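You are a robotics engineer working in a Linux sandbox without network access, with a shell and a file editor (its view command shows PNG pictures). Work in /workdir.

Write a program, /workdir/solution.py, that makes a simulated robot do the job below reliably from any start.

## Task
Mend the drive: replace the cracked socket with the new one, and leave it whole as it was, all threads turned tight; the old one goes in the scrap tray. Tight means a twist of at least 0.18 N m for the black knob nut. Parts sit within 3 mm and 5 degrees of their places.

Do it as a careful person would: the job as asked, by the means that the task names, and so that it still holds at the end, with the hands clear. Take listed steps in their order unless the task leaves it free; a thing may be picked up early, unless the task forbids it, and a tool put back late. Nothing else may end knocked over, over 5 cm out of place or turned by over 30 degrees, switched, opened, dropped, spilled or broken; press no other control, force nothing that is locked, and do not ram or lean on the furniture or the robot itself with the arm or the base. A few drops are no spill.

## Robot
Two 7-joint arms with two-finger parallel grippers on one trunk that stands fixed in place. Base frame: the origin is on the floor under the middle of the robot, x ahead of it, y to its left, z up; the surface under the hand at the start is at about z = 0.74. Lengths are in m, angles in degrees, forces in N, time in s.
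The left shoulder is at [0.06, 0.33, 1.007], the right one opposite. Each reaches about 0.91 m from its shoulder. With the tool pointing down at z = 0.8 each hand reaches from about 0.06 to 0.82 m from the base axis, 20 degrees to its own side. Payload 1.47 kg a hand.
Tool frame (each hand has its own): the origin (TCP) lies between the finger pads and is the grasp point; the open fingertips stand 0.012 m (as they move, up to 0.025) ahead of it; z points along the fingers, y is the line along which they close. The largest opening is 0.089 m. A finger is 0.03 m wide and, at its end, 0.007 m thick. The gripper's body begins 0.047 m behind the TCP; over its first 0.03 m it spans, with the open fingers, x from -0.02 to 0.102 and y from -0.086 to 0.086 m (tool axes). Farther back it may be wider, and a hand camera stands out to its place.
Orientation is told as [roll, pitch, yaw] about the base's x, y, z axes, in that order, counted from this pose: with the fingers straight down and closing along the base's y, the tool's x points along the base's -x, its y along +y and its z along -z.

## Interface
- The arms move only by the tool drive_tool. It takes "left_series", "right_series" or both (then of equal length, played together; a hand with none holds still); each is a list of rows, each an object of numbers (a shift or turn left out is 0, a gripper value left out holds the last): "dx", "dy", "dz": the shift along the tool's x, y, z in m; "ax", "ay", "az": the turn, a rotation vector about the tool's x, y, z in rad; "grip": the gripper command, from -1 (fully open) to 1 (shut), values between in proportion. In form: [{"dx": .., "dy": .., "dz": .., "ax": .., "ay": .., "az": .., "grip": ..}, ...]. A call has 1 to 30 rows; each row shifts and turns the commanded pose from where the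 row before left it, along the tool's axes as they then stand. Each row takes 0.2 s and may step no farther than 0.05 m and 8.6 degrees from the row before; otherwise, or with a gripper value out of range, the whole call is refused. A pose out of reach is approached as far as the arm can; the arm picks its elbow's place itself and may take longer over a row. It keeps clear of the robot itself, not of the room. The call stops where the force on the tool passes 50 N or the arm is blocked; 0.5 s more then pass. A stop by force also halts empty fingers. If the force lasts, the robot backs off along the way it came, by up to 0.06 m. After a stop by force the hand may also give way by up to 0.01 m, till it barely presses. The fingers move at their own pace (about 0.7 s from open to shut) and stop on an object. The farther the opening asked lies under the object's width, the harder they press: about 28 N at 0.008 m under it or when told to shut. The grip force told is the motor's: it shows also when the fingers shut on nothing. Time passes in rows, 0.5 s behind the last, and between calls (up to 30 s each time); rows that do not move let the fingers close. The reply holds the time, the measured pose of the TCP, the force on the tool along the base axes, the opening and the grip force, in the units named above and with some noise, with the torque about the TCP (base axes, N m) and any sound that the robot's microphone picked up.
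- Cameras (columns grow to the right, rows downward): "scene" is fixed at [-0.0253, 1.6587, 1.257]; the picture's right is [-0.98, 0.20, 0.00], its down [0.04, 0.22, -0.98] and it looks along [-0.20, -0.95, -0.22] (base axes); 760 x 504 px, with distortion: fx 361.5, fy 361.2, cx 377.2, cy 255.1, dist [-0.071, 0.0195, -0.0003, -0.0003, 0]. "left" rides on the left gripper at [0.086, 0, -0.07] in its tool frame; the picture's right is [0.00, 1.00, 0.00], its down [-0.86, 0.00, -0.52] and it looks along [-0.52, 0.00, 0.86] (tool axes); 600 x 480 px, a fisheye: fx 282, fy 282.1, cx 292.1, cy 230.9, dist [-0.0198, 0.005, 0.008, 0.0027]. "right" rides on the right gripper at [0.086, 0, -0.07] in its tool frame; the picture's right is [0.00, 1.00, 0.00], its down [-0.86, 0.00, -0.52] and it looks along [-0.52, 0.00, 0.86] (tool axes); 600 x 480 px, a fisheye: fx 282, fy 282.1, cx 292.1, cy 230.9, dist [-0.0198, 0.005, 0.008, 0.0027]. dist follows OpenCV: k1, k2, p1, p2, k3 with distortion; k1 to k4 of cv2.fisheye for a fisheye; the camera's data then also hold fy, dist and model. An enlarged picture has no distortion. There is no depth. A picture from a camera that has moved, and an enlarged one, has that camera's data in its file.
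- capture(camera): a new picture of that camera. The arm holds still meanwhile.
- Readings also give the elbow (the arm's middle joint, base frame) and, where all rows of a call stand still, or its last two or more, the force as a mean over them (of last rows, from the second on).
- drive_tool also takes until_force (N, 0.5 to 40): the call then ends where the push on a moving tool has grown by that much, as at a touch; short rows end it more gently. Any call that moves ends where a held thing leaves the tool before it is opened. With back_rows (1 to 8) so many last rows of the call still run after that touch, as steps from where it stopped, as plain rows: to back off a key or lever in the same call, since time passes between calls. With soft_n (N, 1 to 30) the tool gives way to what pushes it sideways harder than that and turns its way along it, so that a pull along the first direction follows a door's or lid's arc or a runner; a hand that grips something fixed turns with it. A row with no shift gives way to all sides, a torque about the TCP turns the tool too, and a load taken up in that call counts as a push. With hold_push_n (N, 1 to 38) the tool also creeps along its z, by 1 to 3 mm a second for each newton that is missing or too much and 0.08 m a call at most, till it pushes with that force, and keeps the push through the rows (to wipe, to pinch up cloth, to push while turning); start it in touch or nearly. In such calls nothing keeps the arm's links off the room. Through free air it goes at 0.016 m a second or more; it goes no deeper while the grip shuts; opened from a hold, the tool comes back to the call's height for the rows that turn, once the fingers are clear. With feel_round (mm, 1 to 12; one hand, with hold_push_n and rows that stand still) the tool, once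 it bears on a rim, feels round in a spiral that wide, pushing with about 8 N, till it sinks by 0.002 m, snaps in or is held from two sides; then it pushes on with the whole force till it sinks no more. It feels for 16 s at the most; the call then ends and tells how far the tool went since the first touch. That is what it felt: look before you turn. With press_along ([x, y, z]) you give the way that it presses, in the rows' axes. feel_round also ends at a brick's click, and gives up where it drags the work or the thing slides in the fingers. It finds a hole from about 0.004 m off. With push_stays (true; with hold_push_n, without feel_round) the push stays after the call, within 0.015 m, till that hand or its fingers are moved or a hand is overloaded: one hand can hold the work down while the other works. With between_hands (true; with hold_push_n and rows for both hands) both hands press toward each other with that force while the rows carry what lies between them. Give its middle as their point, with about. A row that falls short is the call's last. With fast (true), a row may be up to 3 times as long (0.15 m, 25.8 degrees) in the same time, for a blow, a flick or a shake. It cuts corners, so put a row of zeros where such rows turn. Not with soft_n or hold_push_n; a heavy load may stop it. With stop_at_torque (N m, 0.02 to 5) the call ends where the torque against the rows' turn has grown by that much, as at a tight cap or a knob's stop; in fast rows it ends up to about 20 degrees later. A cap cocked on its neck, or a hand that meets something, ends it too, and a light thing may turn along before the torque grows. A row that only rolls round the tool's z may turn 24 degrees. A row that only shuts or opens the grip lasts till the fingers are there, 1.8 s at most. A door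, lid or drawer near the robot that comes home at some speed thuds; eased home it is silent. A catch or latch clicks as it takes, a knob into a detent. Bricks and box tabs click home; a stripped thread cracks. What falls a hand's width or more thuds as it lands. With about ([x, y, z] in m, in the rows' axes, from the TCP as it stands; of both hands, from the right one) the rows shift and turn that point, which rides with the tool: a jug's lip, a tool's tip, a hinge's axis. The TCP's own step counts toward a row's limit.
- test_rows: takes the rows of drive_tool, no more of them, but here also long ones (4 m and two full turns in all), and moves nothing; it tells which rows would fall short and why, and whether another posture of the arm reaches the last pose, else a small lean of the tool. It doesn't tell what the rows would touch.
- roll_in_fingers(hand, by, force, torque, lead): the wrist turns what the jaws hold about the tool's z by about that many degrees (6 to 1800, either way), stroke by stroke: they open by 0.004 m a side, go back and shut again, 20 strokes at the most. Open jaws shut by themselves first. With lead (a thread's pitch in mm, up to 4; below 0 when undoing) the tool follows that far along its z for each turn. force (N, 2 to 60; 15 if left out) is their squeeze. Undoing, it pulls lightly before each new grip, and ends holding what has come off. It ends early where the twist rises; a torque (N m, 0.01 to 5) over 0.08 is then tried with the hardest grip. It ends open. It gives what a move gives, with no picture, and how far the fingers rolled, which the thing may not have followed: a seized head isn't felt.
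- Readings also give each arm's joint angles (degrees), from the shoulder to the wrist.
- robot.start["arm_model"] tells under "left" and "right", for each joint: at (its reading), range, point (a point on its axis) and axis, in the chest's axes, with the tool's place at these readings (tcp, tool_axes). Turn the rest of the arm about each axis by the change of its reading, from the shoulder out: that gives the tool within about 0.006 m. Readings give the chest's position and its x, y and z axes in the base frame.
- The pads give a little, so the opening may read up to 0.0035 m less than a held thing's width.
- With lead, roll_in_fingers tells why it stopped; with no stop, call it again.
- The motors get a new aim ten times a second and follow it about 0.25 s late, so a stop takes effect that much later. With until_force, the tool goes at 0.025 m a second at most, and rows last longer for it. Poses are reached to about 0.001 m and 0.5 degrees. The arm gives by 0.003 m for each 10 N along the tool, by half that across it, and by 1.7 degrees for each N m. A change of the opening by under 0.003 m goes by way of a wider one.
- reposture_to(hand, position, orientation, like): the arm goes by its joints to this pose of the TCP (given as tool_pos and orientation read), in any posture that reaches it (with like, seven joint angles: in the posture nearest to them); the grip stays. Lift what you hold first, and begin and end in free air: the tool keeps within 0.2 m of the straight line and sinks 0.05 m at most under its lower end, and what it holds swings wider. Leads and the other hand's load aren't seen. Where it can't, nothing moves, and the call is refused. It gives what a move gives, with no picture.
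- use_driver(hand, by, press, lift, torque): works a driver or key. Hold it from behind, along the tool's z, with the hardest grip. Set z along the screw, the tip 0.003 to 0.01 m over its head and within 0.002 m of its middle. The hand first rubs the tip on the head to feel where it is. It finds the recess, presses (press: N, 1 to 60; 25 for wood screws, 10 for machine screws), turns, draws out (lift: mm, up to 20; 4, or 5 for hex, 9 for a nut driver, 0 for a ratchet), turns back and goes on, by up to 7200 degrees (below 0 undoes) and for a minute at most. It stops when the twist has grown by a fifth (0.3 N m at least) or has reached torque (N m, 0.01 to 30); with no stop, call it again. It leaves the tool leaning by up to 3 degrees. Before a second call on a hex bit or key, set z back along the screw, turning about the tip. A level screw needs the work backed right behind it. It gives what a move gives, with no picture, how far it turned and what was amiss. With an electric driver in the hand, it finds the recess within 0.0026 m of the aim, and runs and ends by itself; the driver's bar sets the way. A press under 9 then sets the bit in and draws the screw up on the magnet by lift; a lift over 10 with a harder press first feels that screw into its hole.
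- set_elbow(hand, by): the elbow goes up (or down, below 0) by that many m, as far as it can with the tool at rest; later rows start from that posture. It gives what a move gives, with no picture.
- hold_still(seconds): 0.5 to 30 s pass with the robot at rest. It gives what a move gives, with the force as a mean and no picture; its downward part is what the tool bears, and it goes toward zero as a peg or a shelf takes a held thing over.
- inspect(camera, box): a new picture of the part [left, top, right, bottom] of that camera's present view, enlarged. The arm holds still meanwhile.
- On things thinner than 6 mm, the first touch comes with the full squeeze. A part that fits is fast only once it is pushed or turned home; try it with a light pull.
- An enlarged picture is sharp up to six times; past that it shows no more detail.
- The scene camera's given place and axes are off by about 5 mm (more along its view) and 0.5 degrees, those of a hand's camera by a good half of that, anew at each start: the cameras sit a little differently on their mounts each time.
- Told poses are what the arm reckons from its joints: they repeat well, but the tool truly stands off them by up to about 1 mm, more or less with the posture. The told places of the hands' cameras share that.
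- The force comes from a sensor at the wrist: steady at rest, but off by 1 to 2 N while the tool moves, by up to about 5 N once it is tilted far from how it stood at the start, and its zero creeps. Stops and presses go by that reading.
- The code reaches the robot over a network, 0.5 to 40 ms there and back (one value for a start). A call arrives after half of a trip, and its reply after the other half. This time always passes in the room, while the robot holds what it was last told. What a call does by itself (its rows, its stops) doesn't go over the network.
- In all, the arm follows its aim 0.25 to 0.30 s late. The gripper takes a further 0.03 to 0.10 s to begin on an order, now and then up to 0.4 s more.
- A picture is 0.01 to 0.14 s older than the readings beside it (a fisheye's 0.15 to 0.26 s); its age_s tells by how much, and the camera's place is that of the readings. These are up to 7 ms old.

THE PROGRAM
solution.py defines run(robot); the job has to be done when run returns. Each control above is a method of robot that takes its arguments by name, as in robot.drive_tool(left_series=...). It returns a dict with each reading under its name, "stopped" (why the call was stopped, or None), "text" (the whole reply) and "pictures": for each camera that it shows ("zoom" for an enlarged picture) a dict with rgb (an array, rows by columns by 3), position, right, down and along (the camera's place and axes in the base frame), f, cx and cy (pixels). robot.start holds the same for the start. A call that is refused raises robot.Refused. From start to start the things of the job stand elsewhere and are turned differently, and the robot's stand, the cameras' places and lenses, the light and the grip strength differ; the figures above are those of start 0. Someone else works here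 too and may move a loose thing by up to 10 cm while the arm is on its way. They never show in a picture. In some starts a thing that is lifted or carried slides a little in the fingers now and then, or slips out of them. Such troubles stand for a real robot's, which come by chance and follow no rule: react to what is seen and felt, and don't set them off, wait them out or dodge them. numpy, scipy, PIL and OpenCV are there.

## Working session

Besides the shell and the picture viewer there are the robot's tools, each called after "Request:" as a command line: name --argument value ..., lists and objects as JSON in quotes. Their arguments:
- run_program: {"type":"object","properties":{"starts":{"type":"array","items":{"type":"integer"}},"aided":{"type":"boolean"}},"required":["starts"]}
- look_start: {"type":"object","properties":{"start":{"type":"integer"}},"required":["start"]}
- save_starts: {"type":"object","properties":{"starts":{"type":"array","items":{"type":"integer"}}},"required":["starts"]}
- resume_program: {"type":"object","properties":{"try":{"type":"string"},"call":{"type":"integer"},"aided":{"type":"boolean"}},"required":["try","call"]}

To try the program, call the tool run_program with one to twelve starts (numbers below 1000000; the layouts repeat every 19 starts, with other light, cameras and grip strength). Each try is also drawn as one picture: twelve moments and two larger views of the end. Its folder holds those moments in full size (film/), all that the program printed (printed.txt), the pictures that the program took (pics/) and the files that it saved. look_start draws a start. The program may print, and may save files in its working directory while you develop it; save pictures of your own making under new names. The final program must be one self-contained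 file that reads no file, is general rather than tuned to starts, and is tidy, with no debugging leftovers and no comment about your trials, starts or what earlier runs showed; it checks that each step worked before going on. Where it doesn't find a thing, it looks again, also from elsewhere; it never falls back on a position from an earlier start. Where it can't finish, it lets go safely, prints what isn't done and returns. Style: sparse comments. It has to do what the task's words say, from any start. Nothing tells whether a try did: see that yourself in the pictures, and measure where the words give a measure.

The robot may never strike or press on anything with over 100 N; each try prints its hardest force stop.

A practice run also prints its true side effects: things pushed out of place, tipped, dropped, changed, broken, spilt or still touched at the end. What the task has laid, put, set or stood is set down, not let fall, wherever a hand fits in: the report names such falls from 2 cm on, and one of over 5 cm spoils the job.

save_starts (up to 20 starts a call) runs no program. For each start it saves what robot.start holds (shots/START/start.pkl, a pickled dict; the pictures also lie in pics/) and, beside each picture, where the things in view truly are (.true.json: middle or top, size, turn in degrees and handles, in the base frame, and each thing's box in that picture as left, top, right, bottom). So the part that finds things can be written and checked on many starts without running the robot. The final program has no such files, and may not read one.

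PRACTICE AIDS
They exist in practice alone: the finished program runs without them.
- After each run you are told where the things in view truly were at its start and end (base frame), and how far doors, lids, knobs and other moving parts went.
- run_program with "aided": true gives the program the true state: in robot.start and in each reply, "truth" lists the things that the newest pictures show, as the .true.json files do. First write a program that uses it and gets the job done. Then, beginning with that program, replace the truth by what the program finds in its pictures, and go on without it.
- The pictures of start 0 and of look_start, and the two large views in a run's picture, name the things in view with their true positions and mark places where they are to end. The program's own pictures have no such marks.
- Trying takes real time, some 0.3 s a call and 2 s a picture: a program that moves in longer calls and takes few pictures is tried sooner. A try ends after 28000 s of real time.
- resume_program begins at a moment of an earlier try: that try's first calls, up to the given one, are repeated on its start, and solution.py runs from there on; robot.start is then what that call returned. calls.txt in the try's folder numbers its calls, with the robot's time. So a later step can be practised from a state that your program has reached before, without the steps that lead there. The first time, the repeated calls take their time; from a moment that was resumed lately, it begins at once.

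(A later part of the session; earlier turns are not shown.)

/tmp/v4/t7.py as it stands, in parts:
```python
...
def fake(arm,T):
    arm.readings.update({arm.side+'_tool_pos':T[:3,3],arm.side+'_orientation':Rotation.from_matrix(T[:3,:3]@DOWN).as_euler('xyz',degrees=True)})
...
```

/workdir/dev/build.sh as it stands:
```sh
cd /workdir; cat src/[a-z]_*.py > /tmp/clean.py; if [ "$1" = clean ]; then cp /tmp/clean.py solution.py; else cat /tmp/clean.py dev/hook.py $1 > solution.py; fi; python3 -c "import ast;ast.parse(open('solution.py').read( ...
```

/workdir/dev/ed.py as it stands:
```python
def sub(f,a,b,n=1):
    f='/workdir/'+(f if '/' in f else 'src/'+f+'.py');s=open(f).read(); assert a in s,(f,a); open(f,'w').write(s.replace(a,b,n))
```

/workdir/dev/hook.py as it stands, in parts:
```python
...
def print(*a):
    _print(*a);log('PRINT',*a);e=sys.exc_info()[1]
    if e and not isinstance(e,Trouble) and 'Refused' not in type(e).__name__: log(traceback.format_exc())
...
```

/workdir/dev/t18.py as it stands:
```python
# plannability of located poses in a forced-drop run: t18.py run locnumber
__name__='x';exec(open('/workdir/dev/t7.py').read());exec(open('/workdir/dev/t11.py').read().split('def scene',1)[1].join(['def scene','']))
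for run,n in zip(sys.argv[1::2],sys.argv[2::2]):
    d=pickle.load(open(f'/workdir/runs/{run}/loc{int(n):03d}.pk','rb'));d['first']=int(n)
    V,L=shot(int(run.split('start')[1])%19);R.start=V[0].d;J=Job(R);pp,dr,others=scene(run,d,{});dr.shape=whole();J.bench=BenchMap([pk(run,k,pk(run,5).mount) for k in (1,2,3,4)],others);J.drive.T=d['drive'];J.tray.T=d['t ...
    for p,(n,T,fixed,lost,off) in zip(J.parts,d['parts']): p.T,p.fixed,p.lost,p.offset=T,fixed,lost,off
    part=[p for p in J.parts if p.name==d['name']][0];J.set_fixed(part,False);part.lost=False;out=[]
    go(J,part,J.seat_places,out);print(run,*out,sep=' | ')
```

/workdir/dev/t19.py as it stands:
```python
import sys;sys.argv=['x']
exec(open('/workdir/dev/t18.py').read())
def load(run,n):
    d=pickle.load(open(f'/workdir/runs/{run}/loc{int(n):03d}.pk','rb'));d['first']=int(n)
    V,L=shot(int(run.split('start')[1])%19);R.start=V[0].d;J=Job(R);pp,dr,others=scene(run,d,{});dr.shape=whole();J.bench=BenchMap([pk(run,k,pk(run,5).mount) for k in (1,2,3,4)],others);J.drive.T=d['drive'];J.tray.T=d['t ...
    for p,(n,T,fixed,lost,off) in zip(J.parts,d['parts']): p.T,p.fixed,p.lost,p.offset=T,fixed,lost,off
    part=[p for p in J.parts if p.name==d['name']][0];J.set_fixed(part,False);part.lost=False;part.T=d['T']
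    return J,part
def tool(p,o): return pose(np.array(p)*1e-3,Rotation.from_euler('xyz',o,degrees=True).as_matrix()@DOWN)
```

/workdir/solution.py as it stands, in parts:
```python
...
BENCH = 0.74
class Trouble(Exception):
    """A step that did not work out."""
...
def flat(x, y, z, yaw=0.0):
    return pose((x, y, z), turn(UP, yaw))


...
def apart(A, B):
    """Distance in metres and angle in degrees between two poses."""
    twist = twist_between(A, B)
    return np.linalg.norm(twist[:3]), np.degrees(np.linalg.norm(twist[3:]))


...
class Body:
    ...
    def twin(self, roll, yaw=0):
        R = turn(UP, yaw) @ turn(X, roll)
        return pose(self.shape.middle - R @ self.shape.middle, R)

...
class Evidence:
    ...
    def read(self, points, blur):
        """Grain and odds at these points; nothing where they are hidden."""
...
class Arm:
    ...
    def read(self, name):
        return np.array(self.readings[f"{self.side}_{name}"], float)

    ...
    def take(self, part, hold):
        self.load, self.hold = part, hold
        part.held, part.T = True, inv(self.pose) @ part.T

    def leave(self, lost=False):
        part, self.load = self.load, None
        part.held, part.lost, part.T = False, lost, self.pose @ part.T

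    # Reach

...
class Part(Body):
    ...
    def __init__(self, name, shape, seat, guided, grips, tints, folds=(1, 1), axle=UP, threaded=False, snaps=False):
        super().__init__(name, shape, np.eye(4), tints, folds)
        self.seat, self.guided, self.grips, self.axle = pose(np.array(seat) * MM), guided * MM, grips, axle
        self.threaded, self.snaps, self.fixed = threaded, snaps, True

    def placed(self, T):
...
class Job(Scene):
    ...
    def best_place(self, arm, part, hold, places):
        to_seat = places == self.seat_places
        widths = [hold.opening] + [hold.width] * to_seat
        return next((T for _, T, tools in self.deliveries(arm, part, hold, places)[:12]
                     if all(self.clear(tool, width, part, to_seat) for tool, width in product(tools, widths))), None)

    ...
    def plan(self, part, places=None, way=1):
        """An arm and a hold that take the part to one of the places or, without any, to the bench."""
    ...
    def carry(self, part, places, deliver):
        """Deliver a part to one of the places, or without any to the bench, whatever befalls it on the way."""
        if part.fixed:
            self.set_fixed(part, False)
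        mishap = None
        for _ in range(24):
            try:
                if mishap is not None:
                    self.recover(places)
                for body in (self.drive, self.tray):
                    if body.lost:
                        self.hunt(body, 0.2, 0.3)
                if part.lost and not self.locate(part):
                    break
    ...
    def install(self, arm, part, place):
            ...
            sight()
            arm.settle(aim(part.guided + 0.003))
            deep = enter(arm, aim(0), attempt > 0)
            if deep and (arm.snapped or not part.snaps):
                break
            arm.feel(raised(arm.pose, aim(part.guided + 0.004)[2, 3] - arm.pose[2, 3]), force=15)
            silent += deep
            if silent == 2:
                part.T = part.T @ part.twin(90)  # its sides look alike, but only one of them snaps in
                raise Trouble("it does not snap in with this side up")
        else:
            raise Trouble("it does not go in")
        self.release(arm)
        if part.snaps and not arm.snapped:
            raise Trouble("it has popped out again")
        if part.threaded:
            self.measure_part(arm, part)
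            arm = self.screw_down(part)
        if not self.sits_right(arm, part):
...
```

Request:
run_program --starts '[414,415,416,417,418,419,420]'

```text
start 414: the program ran to its end; ended at 1043 s after 566 calls; force stops 0; side effects: none; picture: runs/039_start414/film.png
truly, at the start (base frame, m): drive frame middle [0.612, 0.194, 0.805], turned -123.0 degrees; new socket middle [0.592, -0.038, 0.752], turned -113.0 degrees; keeper block middle [0.591, 0.15, 0.846], turned -123.0 degrees; drive motor middle [0.62, 0.222, 0.816], turned -123.0 degrees; pulley guard middle [0.617, 0.19, 0.872], turned -123.0 degrees; tension spring pack middle [0.562, 0.194, 0.864], turned -123.0 degrees; black knob nut middle [0.675, 0.278, 0.873], turned -123.0 degrees; black knob nut middle [0.559, 0.102, 0.873], turned -123.0 degrees; cracked socket middle [0.601, 0.165, 0.828], turned -123.0 degrees; scrap tray top [0.555, -0.249, 0.744], turned -90.0 degrees
truly, at the end (base frame, m): drive frame middle [0.611, 0.194, 0.805], turned -124.0 degrees; new socket middle [0.601, 0.166, 0.828], turned -124.0 degrees; keeper block middle [0.591, 0.15, 0.846], turned -124.0 degrees; drive motor middle [0.621, 0.223, 0.816], turned -124.0 degrees; pulley guard middle [0.617, 0.19, 0.872], turned -124.0 degrees; tension spring pack middle [0.561, 0.194, 0.864], turned -124.0 degrees; black knob nut middle [0.675, 0.278, 0.873], turned -49.0 degrees; black knob nut middle [0.559, 0.103, 0.873], turned -179.0 degrees; cracked socket middle [0.555, -0.249, 0.756], turned -124.0 degrees; scrap tray top [0.555, -0.249, 0.744], turned -90.0 degrees
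first knob nut: it slipped out of the fingers
The drive is mended.

start 415: the program ran to its end; ended at 1515 s after 827 calls; force stops 0; side effects: none; picture: runs/039_start415/film.png
truly, at the start (base frame, m): drive frame middle [0.532, 0.165, 0.805], turned -126.0 degrees; new socket middle [0.609, -0.054, 0.752], turned -157.0 degrees; keeper block middle [0.51, 0.122, 0.846], turned -126.0 degrees; drive motor middle [0.542, 0.193, 0.816], turned -126.0 degrees; pulley guard middle [0.538, 0.161, 0.872], turned -126.0 degrees; tension spring pack middle [0.483, 0.167, 0.864], turned -126.0 degrees; black knob nut middle [0.599, 0.246, 0.873], turned -126.0 degrees; black knob nut middle [0.476, 0.076, 0.873], turned -126.0 degrees; cracked socket middle [0.52, 0.137, 0.828], turned -126.0 degrees; scrap tray top [0.686, -0.276, 0.744], turned -79.0 degrees
truly, at the end (base frame, m): drive frame middle [0.532, 0.165, 0.805], turned -126.0 degrees; new socket middle [0.52, 0.138, 0.828], turned -125.0 degrees; keeper block middle [0.51, 0.122, 0.846], turned -126.0 degrees; drive motor middle [0.542, 0.194, 0.816], turned -127.0 degrees; pulley guard middle [0.538, 0.161, 0.872], turned -126.0 degrees; tension spring pack middle [0.482, 0.167, 0.864], turned -126.0 degrees; black knob nut middle [0.598, 0.247, 0.873], turned -158.0 degrees; black knob nut middle [0.476, 0.076, 0.873], turned -176.0 degrees; cracked socket middle [0.686, -0.277, 0.756], turned -82.0 degrees; scrap tray top [0.686, -0.276, 0.744], turned -79.0 degrees
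spring pack: it does not snap in with this side up
spring pack: it does not snap in with this side up
spring pack: it does not snap in with this side up
spring pack: the spring pack is not where it was
spring pack: it does not snap in with this side up
spring pack: the spring pack is not where it was
The drive is mended.

start 416: the program ran to its end; ended at 1201 s after 631 calls; force stops 0; side effects: none; picture: runs/039_start416/film.png
truly, at the start (base frame, m): drive frame middle [0.644, 0.135, 0.805], turned -13.0 degrees; new socket middle [0.683, -0.171, 0.752], turned -175.0 degrees; keeper block middle [0.692, 0.13, 0.846], turned -13.0 degrees; drive motor middle [0.614, 0.133, 0.816], turned -13.0 degrees; pulley guard middle [0.645, 0.141, 0.872], turned -13.0 degrees; tension spring pack middle [0.661, 0.088, 0.864], turned -13.0 degrees; black knob nut middle [0.543, 0.165, 0.873], turned -13.0 degrees; black knob nut middle [0.747, 0.117, 0.873], turned -13.0 degrees; cracked socket middle [0.674, 0.134, 0.828], turned -13.0 degrees; scrap tray top [0.789, -0.315, 0.744], turned -78.0 degrees
truly, at the end (base frame, m): drive frame middle [0.643, 0.135, 0.805], turned -14.0 degrees; new socket middle [0.673, 0.135, 0.828], turned -14.0 degrees; keeper block middle [0.692, 0.13, 0.846], turned -14.0 degrees; drive motor middle [0.613, 0.134, 0.816], turned -13.0 degrees; pulley guard middle [0.645, 0.141, 0.872], turned -14.0 degrees; tension spring pack middle [0.66, 0.088, 0.864], turned -14.0 degrees; black knob nut middle [0.543, 0.166, 0.873], turned 147.0 degrees; black knob nut middle [0.747, 0.117, 0.873], turned -39.0 degrees; cracked socket middle [0.791, -0.315, 0.756], turned -95.0 degrees; scrap tray top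 [0.789, -0.315, 0.744], turned -78.0 degrees
new socket: the new socket is not where it was
The drive is mended.

start 417: the program ran to its end; ended at 931 s after 490 calls; force stops 0; side effects: none; picture: runs/039_start417/film.png
truly, at the start (base frame, m): drive frame middle [0.633, 0.146, 0.805], turned -125.0 degrees; new socket middle [0.723, -0.042, 0.752], turned 151.0 degrees; keeper block middle [0.611, 0.103, 0.846], turned -125.0 degrees; drive motor middle [0.643, 0.174, 0.816], turned -125.0 degrees; pulley guard middle [0.638, 0.142, 0.872], turned -125.0 degrees; tension spring pack middle [0.583, 0.147, 0.864], turned -125.0 degrees; black knob nut middle [0.699, 0.228, 0.873], turned -125.0 degrees; black knob nut middle [0.578, 0.056, 0.873], turned -125.0 degrees; cracked socket middle [0.621, 0.118, 0.828], turned -125.0 degrees; scrap tray top [0.563, -0.121, 0.744], turned 33.0 degrees; scrap tray middle [0.563, -0.121, 0.752], turned 30.0 degrees
truly, at the end (base frame, m): drive frame middle [0.632, 0.146, 0.805], turned -125.0 degrees; new socket middle [0.621, 0.118, 0.828], turned -126.0 degrees; keeper block middle [0.61, 0.104, 0.846], turned -125.0 degrees; drive motor middle [0.643, 0.174, 0.816], turned -125.0 degrees; pulley guard middle [0.637, 0.142, 0.872], turned -125.0 degrees; tension spring pack middle [0.583, 0.147, 0.864], turned -125.0 degrees; black knob nut middle [0.698, 0.228, 0.873], turned 142.0 degrees; black knob nut middle [0.577, 0.056, 0.873], turned 168.0 degrees; cracked socket middle [0.564, -0.125, 0.756], turned -135.0 degrees; scrap tray top [0.563, -0.121, 0.744], turned 33.0 degrees
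The drive is mended.

start 418: the program ran to its end; ended at 937 s after 504 calls; force stops 0; side effects: none; picture: runs/039_start418/film.png
truly, at the start (base frame, m): drive frame middle [0.564, 0.118, 0.805], turned -100.0 degrees; new socket middle [0.359, 0.041, 0.752], turned -84.0 degrees; keeper block middle [0.562, 0.069, 0.846], turned -100.0 degrees; drive motor middle [0.56, 0.147, 0.816], turned -100.0 degrees; pulley guard middle [0.57, 0.117, 0.872], turned -100.0 degrees; tension spring pack middle [0.518, 0.098, 0.864], turned -100.0 degrees; black knob nut middle [0.587, 0.22, 0.873], turned -100.0 degrees; black knob nut middle [0.553, 0.013, 0.873], turned -100.0 degrees; cracked socket middle [0.565, 0.088, 0.828], turned -100.0 degrees; scrap tray top [0.458, -0.145, 0.744], turned -58.0 degrees; scrap tray middle [0.458, -0.145, 0.752], turned -60.0 degrees
truly, at the end (base frame, m): drive frame middle [0.562, 0.118, 0.805], turned -100.0 degrees; new socket middle [0.564, 0.088, 0.828], turned -101.0 degrees; keeper block middle [0.56, 0.07, 0.846], turned -100.0 degrees; drive motor middle [0.559, 0.148, 0.816], turned -100.0 degrees; pulley guard middle [0.569, 0.117, 0.872], turned -100.0 degrees; tension spring pack middle [0.517, 0.098, 0.864], turned -99.0 degrees; black knob nut middle [0.586, 0.22, 0.873], turned -111.0 degrees; black knob nut middle [0.551, 0.013, 0.873], turned 48.0 degrees; cracked socket middle [0.46, -0.145, 0.756], turned -91.0 degrees; scrap tray top [0.458, -0.145, 0.744], turned -58.0 degrees
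The drive is mended.

start 419: the program ran to its end; ended at 988 s after 546 calls; force stops 0; side effects: none; picture: runs/039_start419/film.png
truly, at the start (base frame, m): drive frame middle [0.539, 0.235, 0.805], turned -132.0 degrees; new socket middle [0.663, 0.054, 0.752], turned -25.0 degrees; keeper block middle [0.511, 0.195, 0.846], turned -132.0 degrees; drive motor middle [0.552, 0.262, 0.816], turned -132.0 degrees; pulley guard middle [0.543, 0.231, 0.872], turned -132.0 degrees; tension spring pack middle [0.489, 0.243, 0.864], turned -132.0 degrees; black knob nut middle [0.614, 0.308, 0.873], turned -132.0 degrees; black knob nut middle [0.473, 0.153, 0.873], turned -132.0 degrees; cracked socket middle [0.524, 0.209, 0.828], turned -132.0 degrees; scrap tray top [0.484, -0.113, 0.744], turned -41.0 degrees; scrap tray middle [0.484, -0.113, 0.752], turned -44.0 degrees
truly, at the end (base frame, m): drive frame middle [0.538, 0.235, 0.805], turned -132.0 degrees; new socket middle [0.523, 0.209, 0.828], turned -132.0 degrees; keeper block middle [0.511, 0.195, 0.846], turned -132.0 degrees; drive motor middle [0.552, 0.261, 0.816], turned -133.0 degrees; pulley guard middle [0.543, 0.231, 0.872], turned -132.0 degrees; tension spring pack middle [0.489, 0.242, 0.864], turned -133.0 degrees; black knob nut middle [0.613, 0.308, 0.873], turned -146.0 degrees; black knob nut middle [0.473, 0.152, 0.873], turned -125.0 degrees; cracked socket middle [0.486, -0.113, 0.756], turned 166.0 degrees; scrap tray top [0.484, -0.113, 0.744], turned -41.0 degrees; brass thumb nut middle [0.525, -0.625, 0.748], turned -90.0 degrees
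keeper: the keeper is not where it was
The drive is mended.

start 420: the program ran to its end; ended at 1692 s after 944 calls; force stops 0; side effects: none; picture: runs/039_start420/film.png
truly, at the start (base frame, m): drive frame middle [0.601, 0.149, 0.805], turned -81.0 degrees; new socket middle [0.424, 0.09, 0.752], turned -81.0 degrees; keeper block middle [0.614, 0.103, 0.846], turned -81.0 degrees; drive motor middle [0.588, 0.176, 0.816], turned -81.0 degrees; pulley guard middle [0.607, 0.15, 0.872], turned -81.0 degrees; tension spring pack middle [0.564, 0.116, 0.864], turned -81.0 degrees; black knob nut middle [0.592, 0.254, 0.873], turned -81.0 degrees; black knob nut middle [0.623, 0.046, 0.873], turned -81.0 degrees; cracked socket middle [0.612, 0.121, 0.828], turned -81.0 degrees; scrap tray top [0.553, -0.223, 0.744], turned -86.0 degrees; scrap tray middle [0.553, -0.223, 0.752], turned -89.0 degrees
truly, at the end (base frame, m): drive frame middle [0.6, 0.149, 0.805], turned -82.0 degrees; new socket middle [0.611, 0.121, 0.828], turned -81.0 degrees; keeper block middle [0.613, 0.102, 0.846], turned -82.0 degrees; drive motor middle [0.588, 0.176, 0.816], turned -82.0 degrees; pulley guard middle [0.607, 0.15, 0.872], turned -82.0 degrees; tension spring pack middle [0.563, 0.116, 0.864], turned -81.0 degrees; black knob nut middle [0.591, 0.254, 0.873], turned 66.0 degrees; black knob nut middle [0.622, 0.046, 0.873], turned 46.0 degrees; cracked socket middle [0.554, -0.224, 0.756], turned -120.0 degrees; scrap tray top [0.553, -0.223, 0.744], turned -86.0 degrees
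spring pack: it has popped out again
spring pack: it does not snap in with this side up
spring pack: the spring pack is not where it was
spring pack: it does not snap in with this side up
spring pack: the spring pack is not where it was
spring pack: it does not snap in with this side up
spring pack: the spring pack is not where it was
spring pack: it does not snap in with this side up
spring pack: the spring pack is not where it was
The drive is mended.
```

```bash
cd /workdir; python3 - <<'EOF'
import glob,cv2,numpy as np
ims=[]
for d in sorted(glob.glob('runs/03[89]_start*')):
    f=sorted(glob.glob(d+'/pics/*.png')+glob.glob(d+'/pics/*.jpg'))[-1]
    im=cv2.resize(cv2.imread(f),(270,270))[::-1,::-1].copy();im=(255*(im/255)**.7).astype('u1');cv2.putText(im,d[-3:],(4,16),0,.55,(0,255,255),2);ims.append(im)
ims+=[np.zeros_like(ims[0])]*(-len(ims)%5)
cv2.imwrite('/tmp/m.png',np.vstack([np.hstack(ims[k:k+5]) for k in range(0,len(ims),5)]))
EOF
```

```text
(no output)
```

View /tmp/m.png

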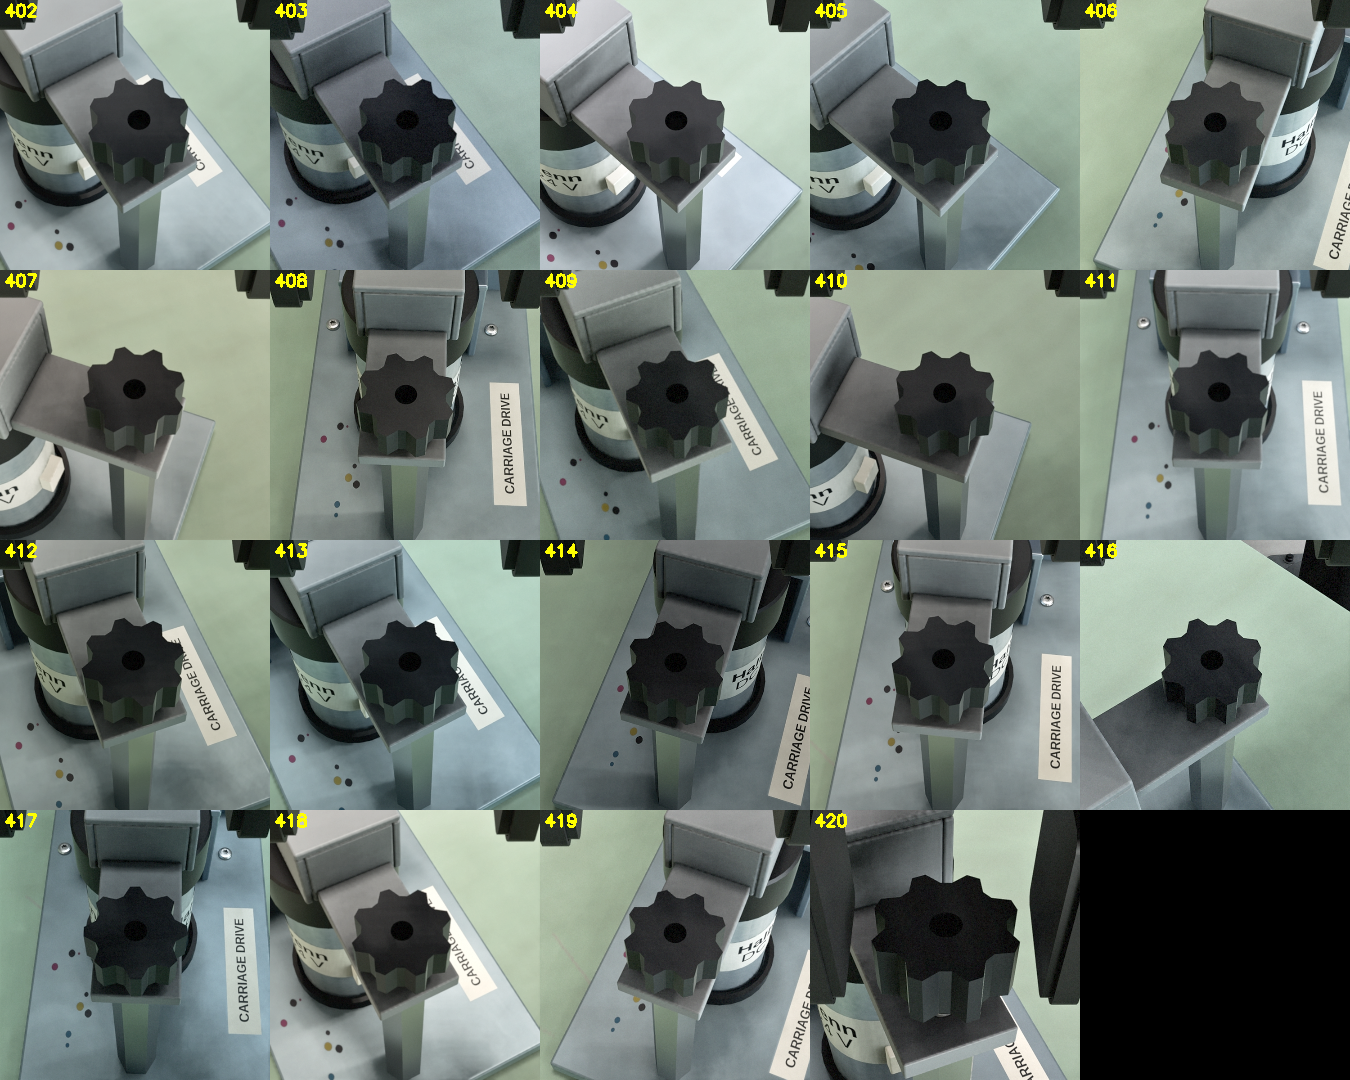

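```bash
cd /workdir; cat dev/mp.py; for s in 415 420 408; do ls runs/03?_start$s/pics | grep -v json | sed -n '1p;$p'; ls runs/03?_start$s/pics | grep -vc json; done; python3 dev/mp.py 039_start415 62 91
```

```text
# montage of a clean run's pictures: mp.py run first last
import sys,glob,cv2,numpy as np,json,os
run,a,b=sys.argv[1],int(sys.argv[2]),int(sys.argv[3]);ims=[]
for f in sorted(glob.glob(f'/workdir/runs/{run}/pics/*.png')):
    n=int(os.path.basename(f)[:3])
    if a<=n<=b:
        im=cv2.imread(f)[::-1,::-1];im=(255*(im/255)**.75).astype('u1');s=330/max(im.shape[:2]);im=cv2.resize(im,None,fx=s,fy=s,interpolation=cv2.INTER_AREA)
        W=np.zeros((330,330,3),'u1');W[:im.shape[0],:im.shape[1]]=im;j=json.load(open(f[:-3]+'json'))
        cv2.putText(W,os.path.basename(f)[:-4]+' %s'%np.round(j['position'],2),(3,14),0,.42,(0,255,255));ims.append(W)
c=5;ims+=[0*ims[0]]*(-len(ims)%c)
cv2.imwrite('/tmp/m.png',np.vstack([np.hstack(ims[k:k+c]) for k in range(0,len(ims),c)]))
000_left.png
886_zoom.png
175
000_left.png
955_zoom.png
203
000_left.png
610_zoom.png
110Traceback (most recent call last):
  File "/workdir/dev/mp.py", line 10, in <module>
    c=5;ims+=[0*ims[0]]*(-len(ims)%c)
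                ~~~^^^
IndexError: list index out of range
```

View /tmp/m.png

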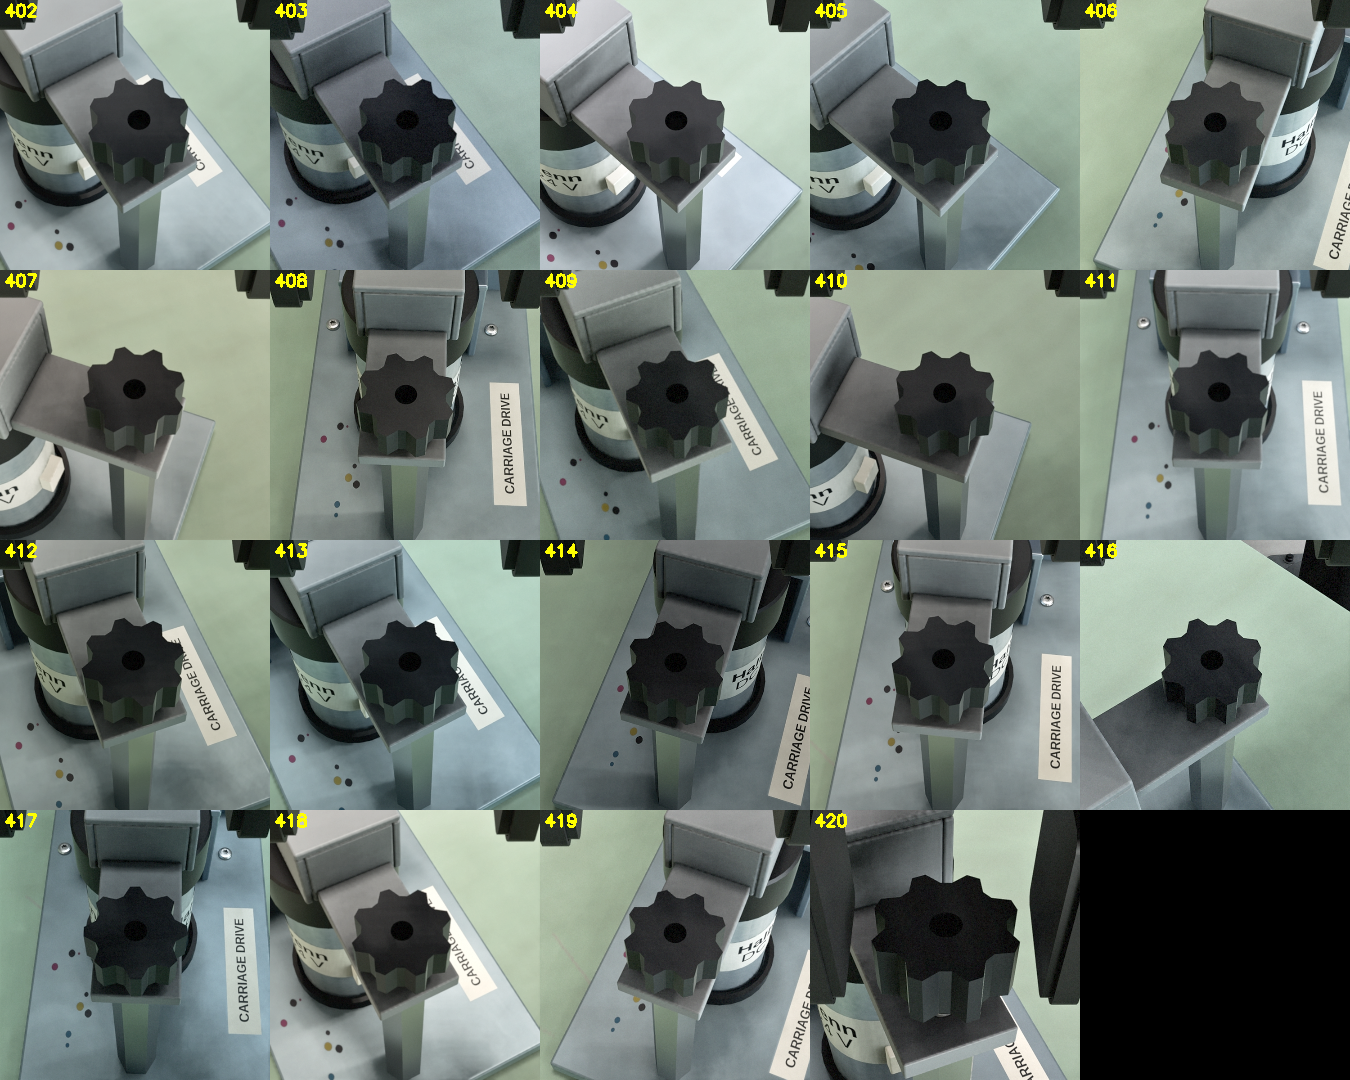

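```bash
cd /workdir; cat > dev/mq.py <<'EOF'
import sys,glob,cv2,numpy as np,os
run,a,b=sys.argv[1],int(sys.argv[2]),int(sys.argv[3]);ims=[]
F=sorted(glob.glob(f'/workdir/runs/{run}/pics/*.png'),key=lambda f:int(os.path.basename(f).split('_')[0]))
for k,f in list(enumerate(F))[a:b]:
    im=cv2.imread(f)[::-1,::-1];im=(255*(im/255)**.75).astype('u1');im=cv2.resize(im,(280,280),interpolation=cv2.INTER_AREA)
    cv2.putText(im,'%d %s'%(k,os.path.basename(f)[:-4]),(3,14),0,.45,(0,255,255));ims.append(im)
c=6;ims+=[0*ims[0]]*(-len(ims)%c)
cv2.imwrite(sys.argv[4],np.vstack([np.hstack(ims[k:k+c]) for k in range(0,len(ims),c)]))
EOF
python3 dev/mq.py 039_start415 58 82 /tmp/m.png;python3 dev/mq.py 039_start420 58 82 /tmp/m2.png
```

```text
(no output)
```

View /tmp/m.png

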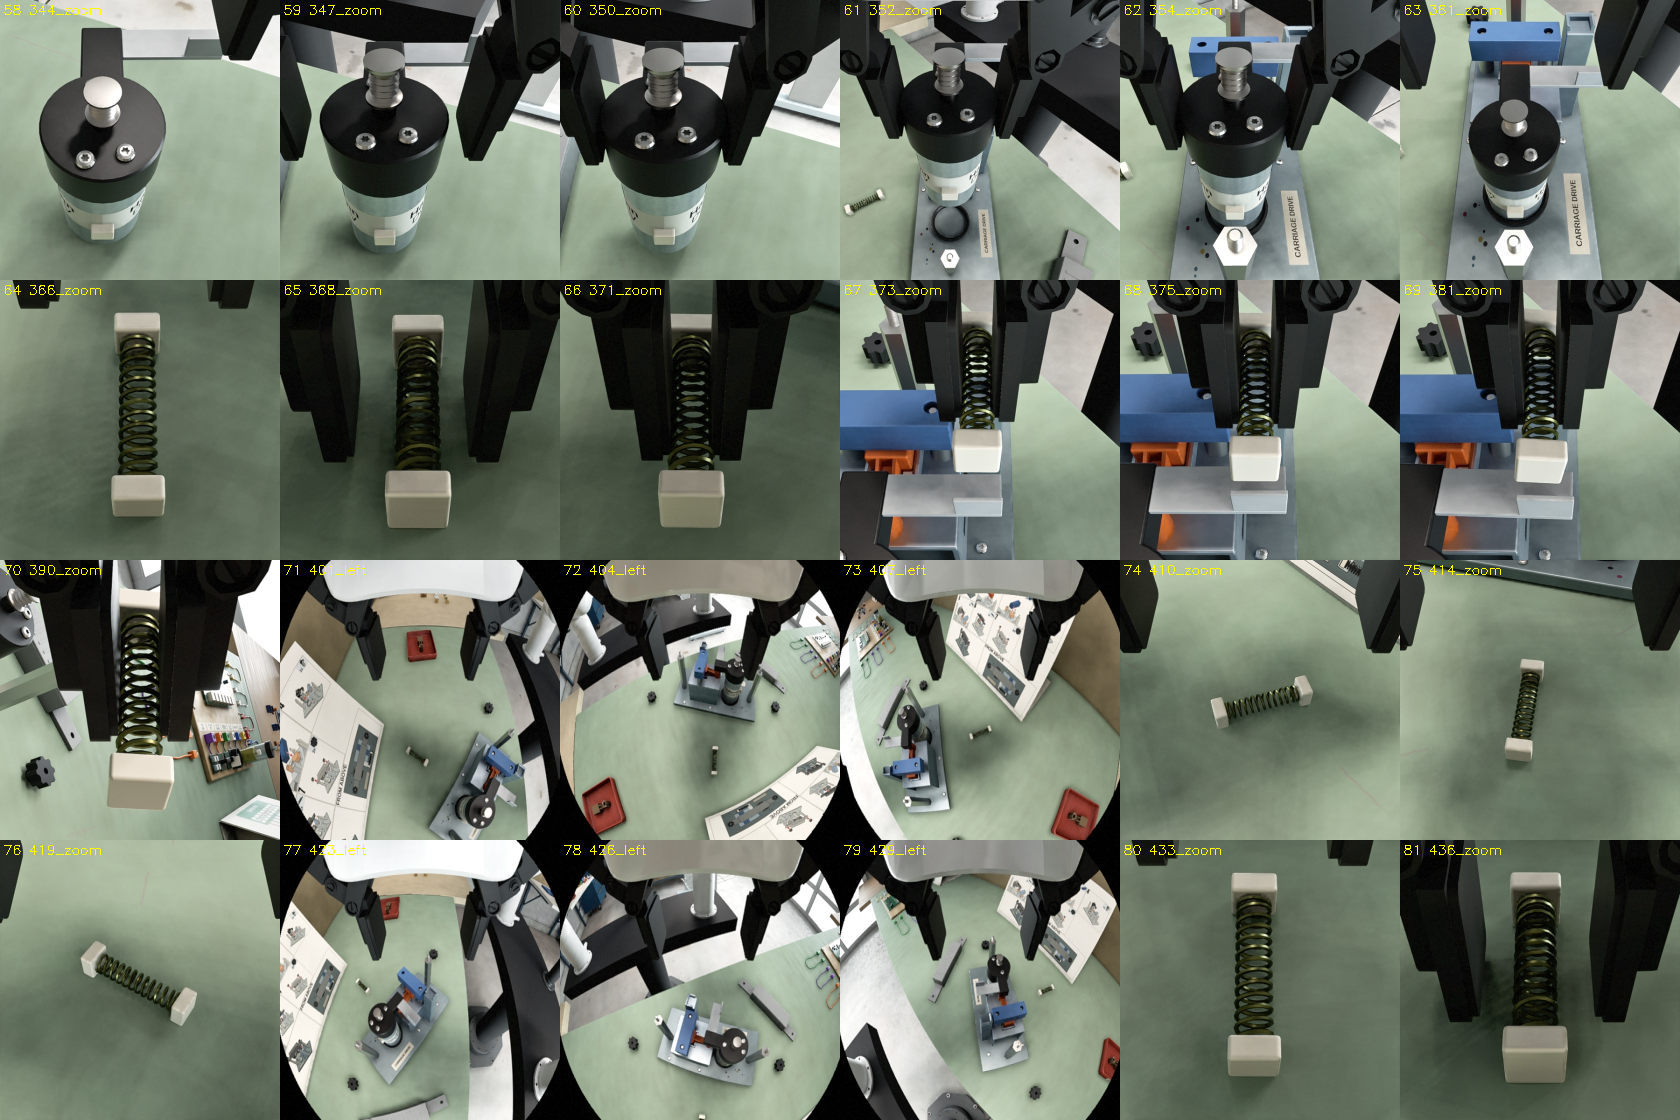

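View /tmp/m2.png

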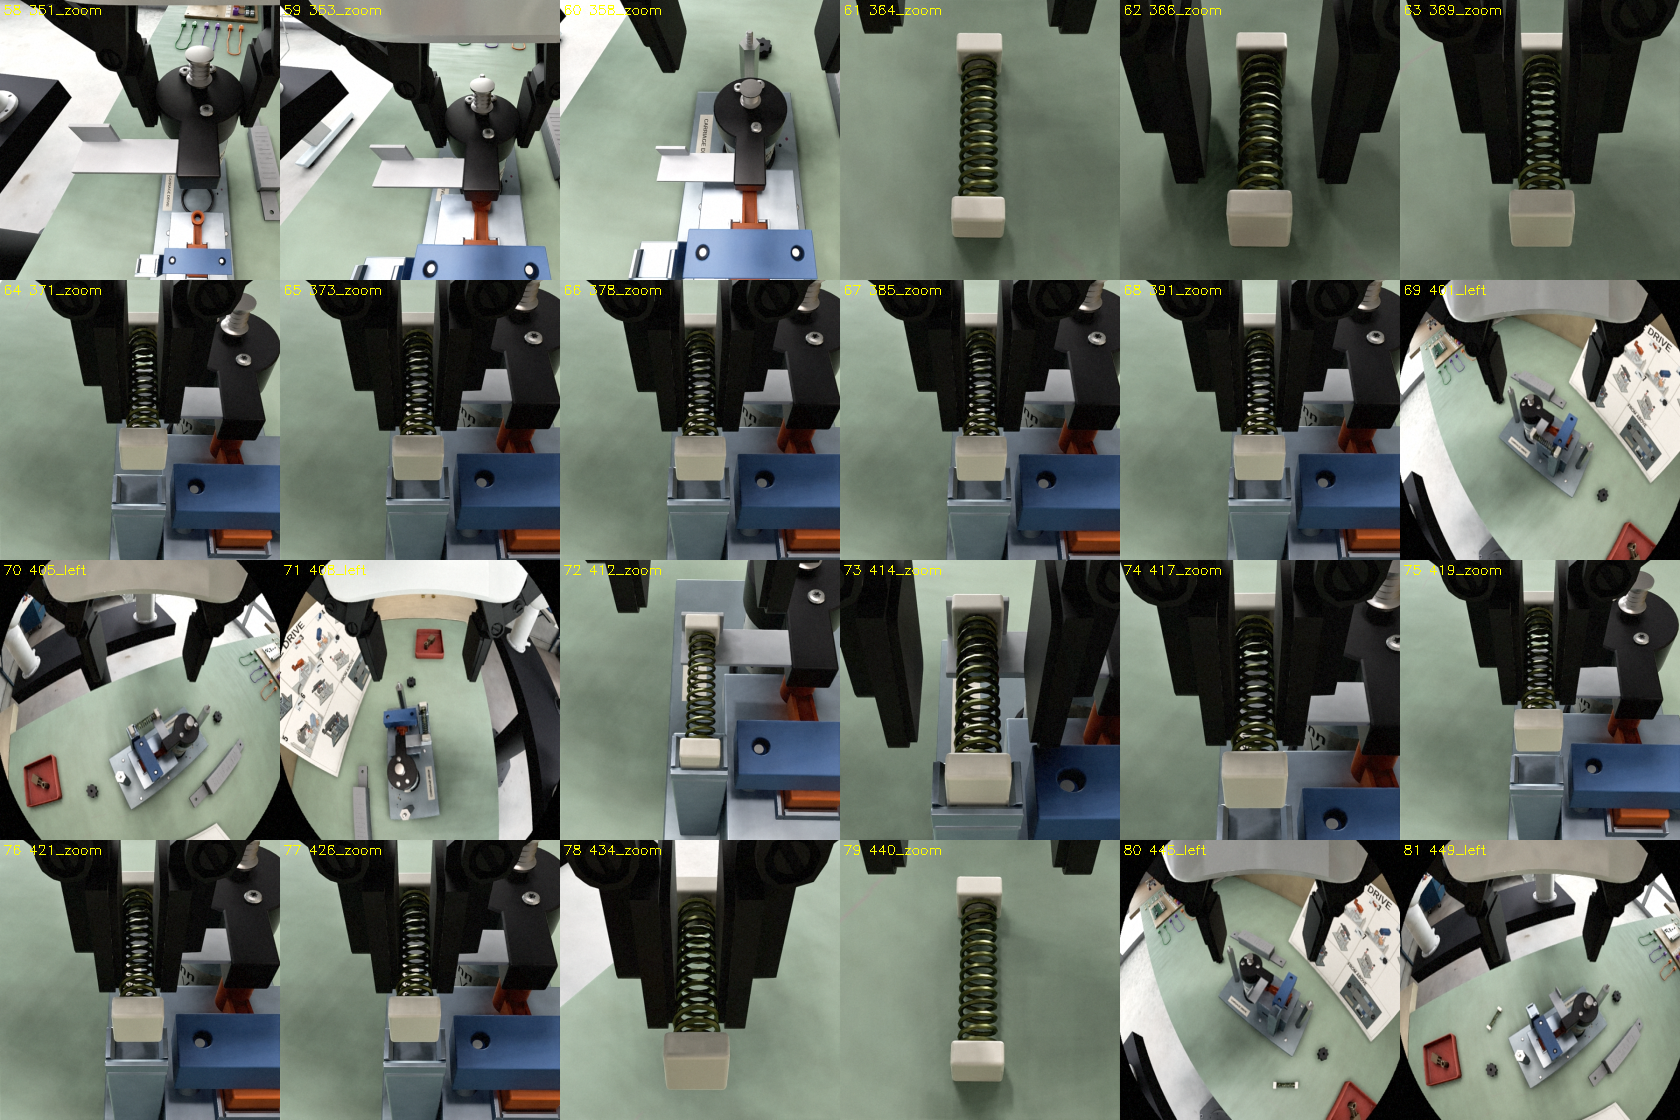

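```bash
cd /workdir; python3 - <<'EOF'
exec(open('/workdir/dev/ed.py').read())
sub('f_arm','''        part.held, part.lost, part.T = False, lost, self.pose @ part.T
''','''        part.held, part.lost, part.T = False, lost, self.pose @ part.T
        part.tumbled |= lost
''')
sub('g_parts','''        self.threaded, self.snaps, self.fixed = threaded, snaps, True
''','''        self.threaded, self.snaps = threaded, snaps
        self.fixed, self.tumbled, self.misses = True, False, 0
''')
sub('i_job','''                part.T = part.T @ part.twin(90)  # its sides look alike, but only one of them snaps in
                raise Trouble("it does not snap in with this side up")
''','''                part.misses += 1
                if part.tumbled or part.misses > 2:
                    part.T = part.T @ part.twin(90)  # its sides look alike, but only one of them snaps in
                raise Trouble("it does not snap in")
''')
sub('i_job','for _ in range(24):','for _ in range(32):')
EOF
bash dev/build.sh clean; diff old/solution_v10.py solution.py; awk 'length>128' solution.py
python3 - <<'EOF'
import sys;sys.argv=['x']
exec(open('/workdir/dev/t19.py').read())
J,p=load('035_start140',67);arm=J.arms[0];p.T=flat(.45,.35,BENCH,0);a,h=J.plan(p,J.seat_places);fake(a,p.T@h.tool);a.take(p,h)
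place=J.best_place(a,p,h,J.seat_places)
J.convey=lambda *x:None;J.measure_held=lambda *x:True;J.confirm=lambda *x:None;J.lower=lambda *x:True;J.push_home=lambda *x:True
a.settle=lambda T:None;a.feel=lambda *x,**k:True;J.clear=lambda *x:True
for k in range(3):
    T=p.T
    try: J.install(a,p,place)
    except Trouble as e: print(e,p.misses,round(apart(T,p.T)[1]))
a.leave();print(p.tumbled);a.take(p,h);a.leave(lost=True);print(p.tumbled)
EOF
cp -r src old/src_v11; cp solution.py old/solution_v11.py
```

```text
1947 solution.py
876a877
>         part.tumbled |= lost
1074c1075,1076
<         self.threaded, self.snaps, self.fixed = threaded, snaps, True
---
>         self.threaded, self.snaps = threaded, snaps
>         self.fixed, self.tumbled, self.misses = True, False, 0
1646c1648
<         for _ in range(24):
---
>         for _ in range(32):
1870,1871c1872,1875
<                 part.T = part.T @ part.twin(90)  # its sides look alike, but only one of them snaps in
<                 raise Trouble("it does not snap in with this side up")
---
>                 part.misses += 1
>                 if part.tumbled or part.misses > 2:
>                     part.T = part.T @ part.twin(90)  # its sides look alike, but only one of them snaps in
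>                 raise Trouble("it does not snap in")
it does not snap in 1 0
it does not snap in 2 0
it does not snap in 3 90
False
True
```

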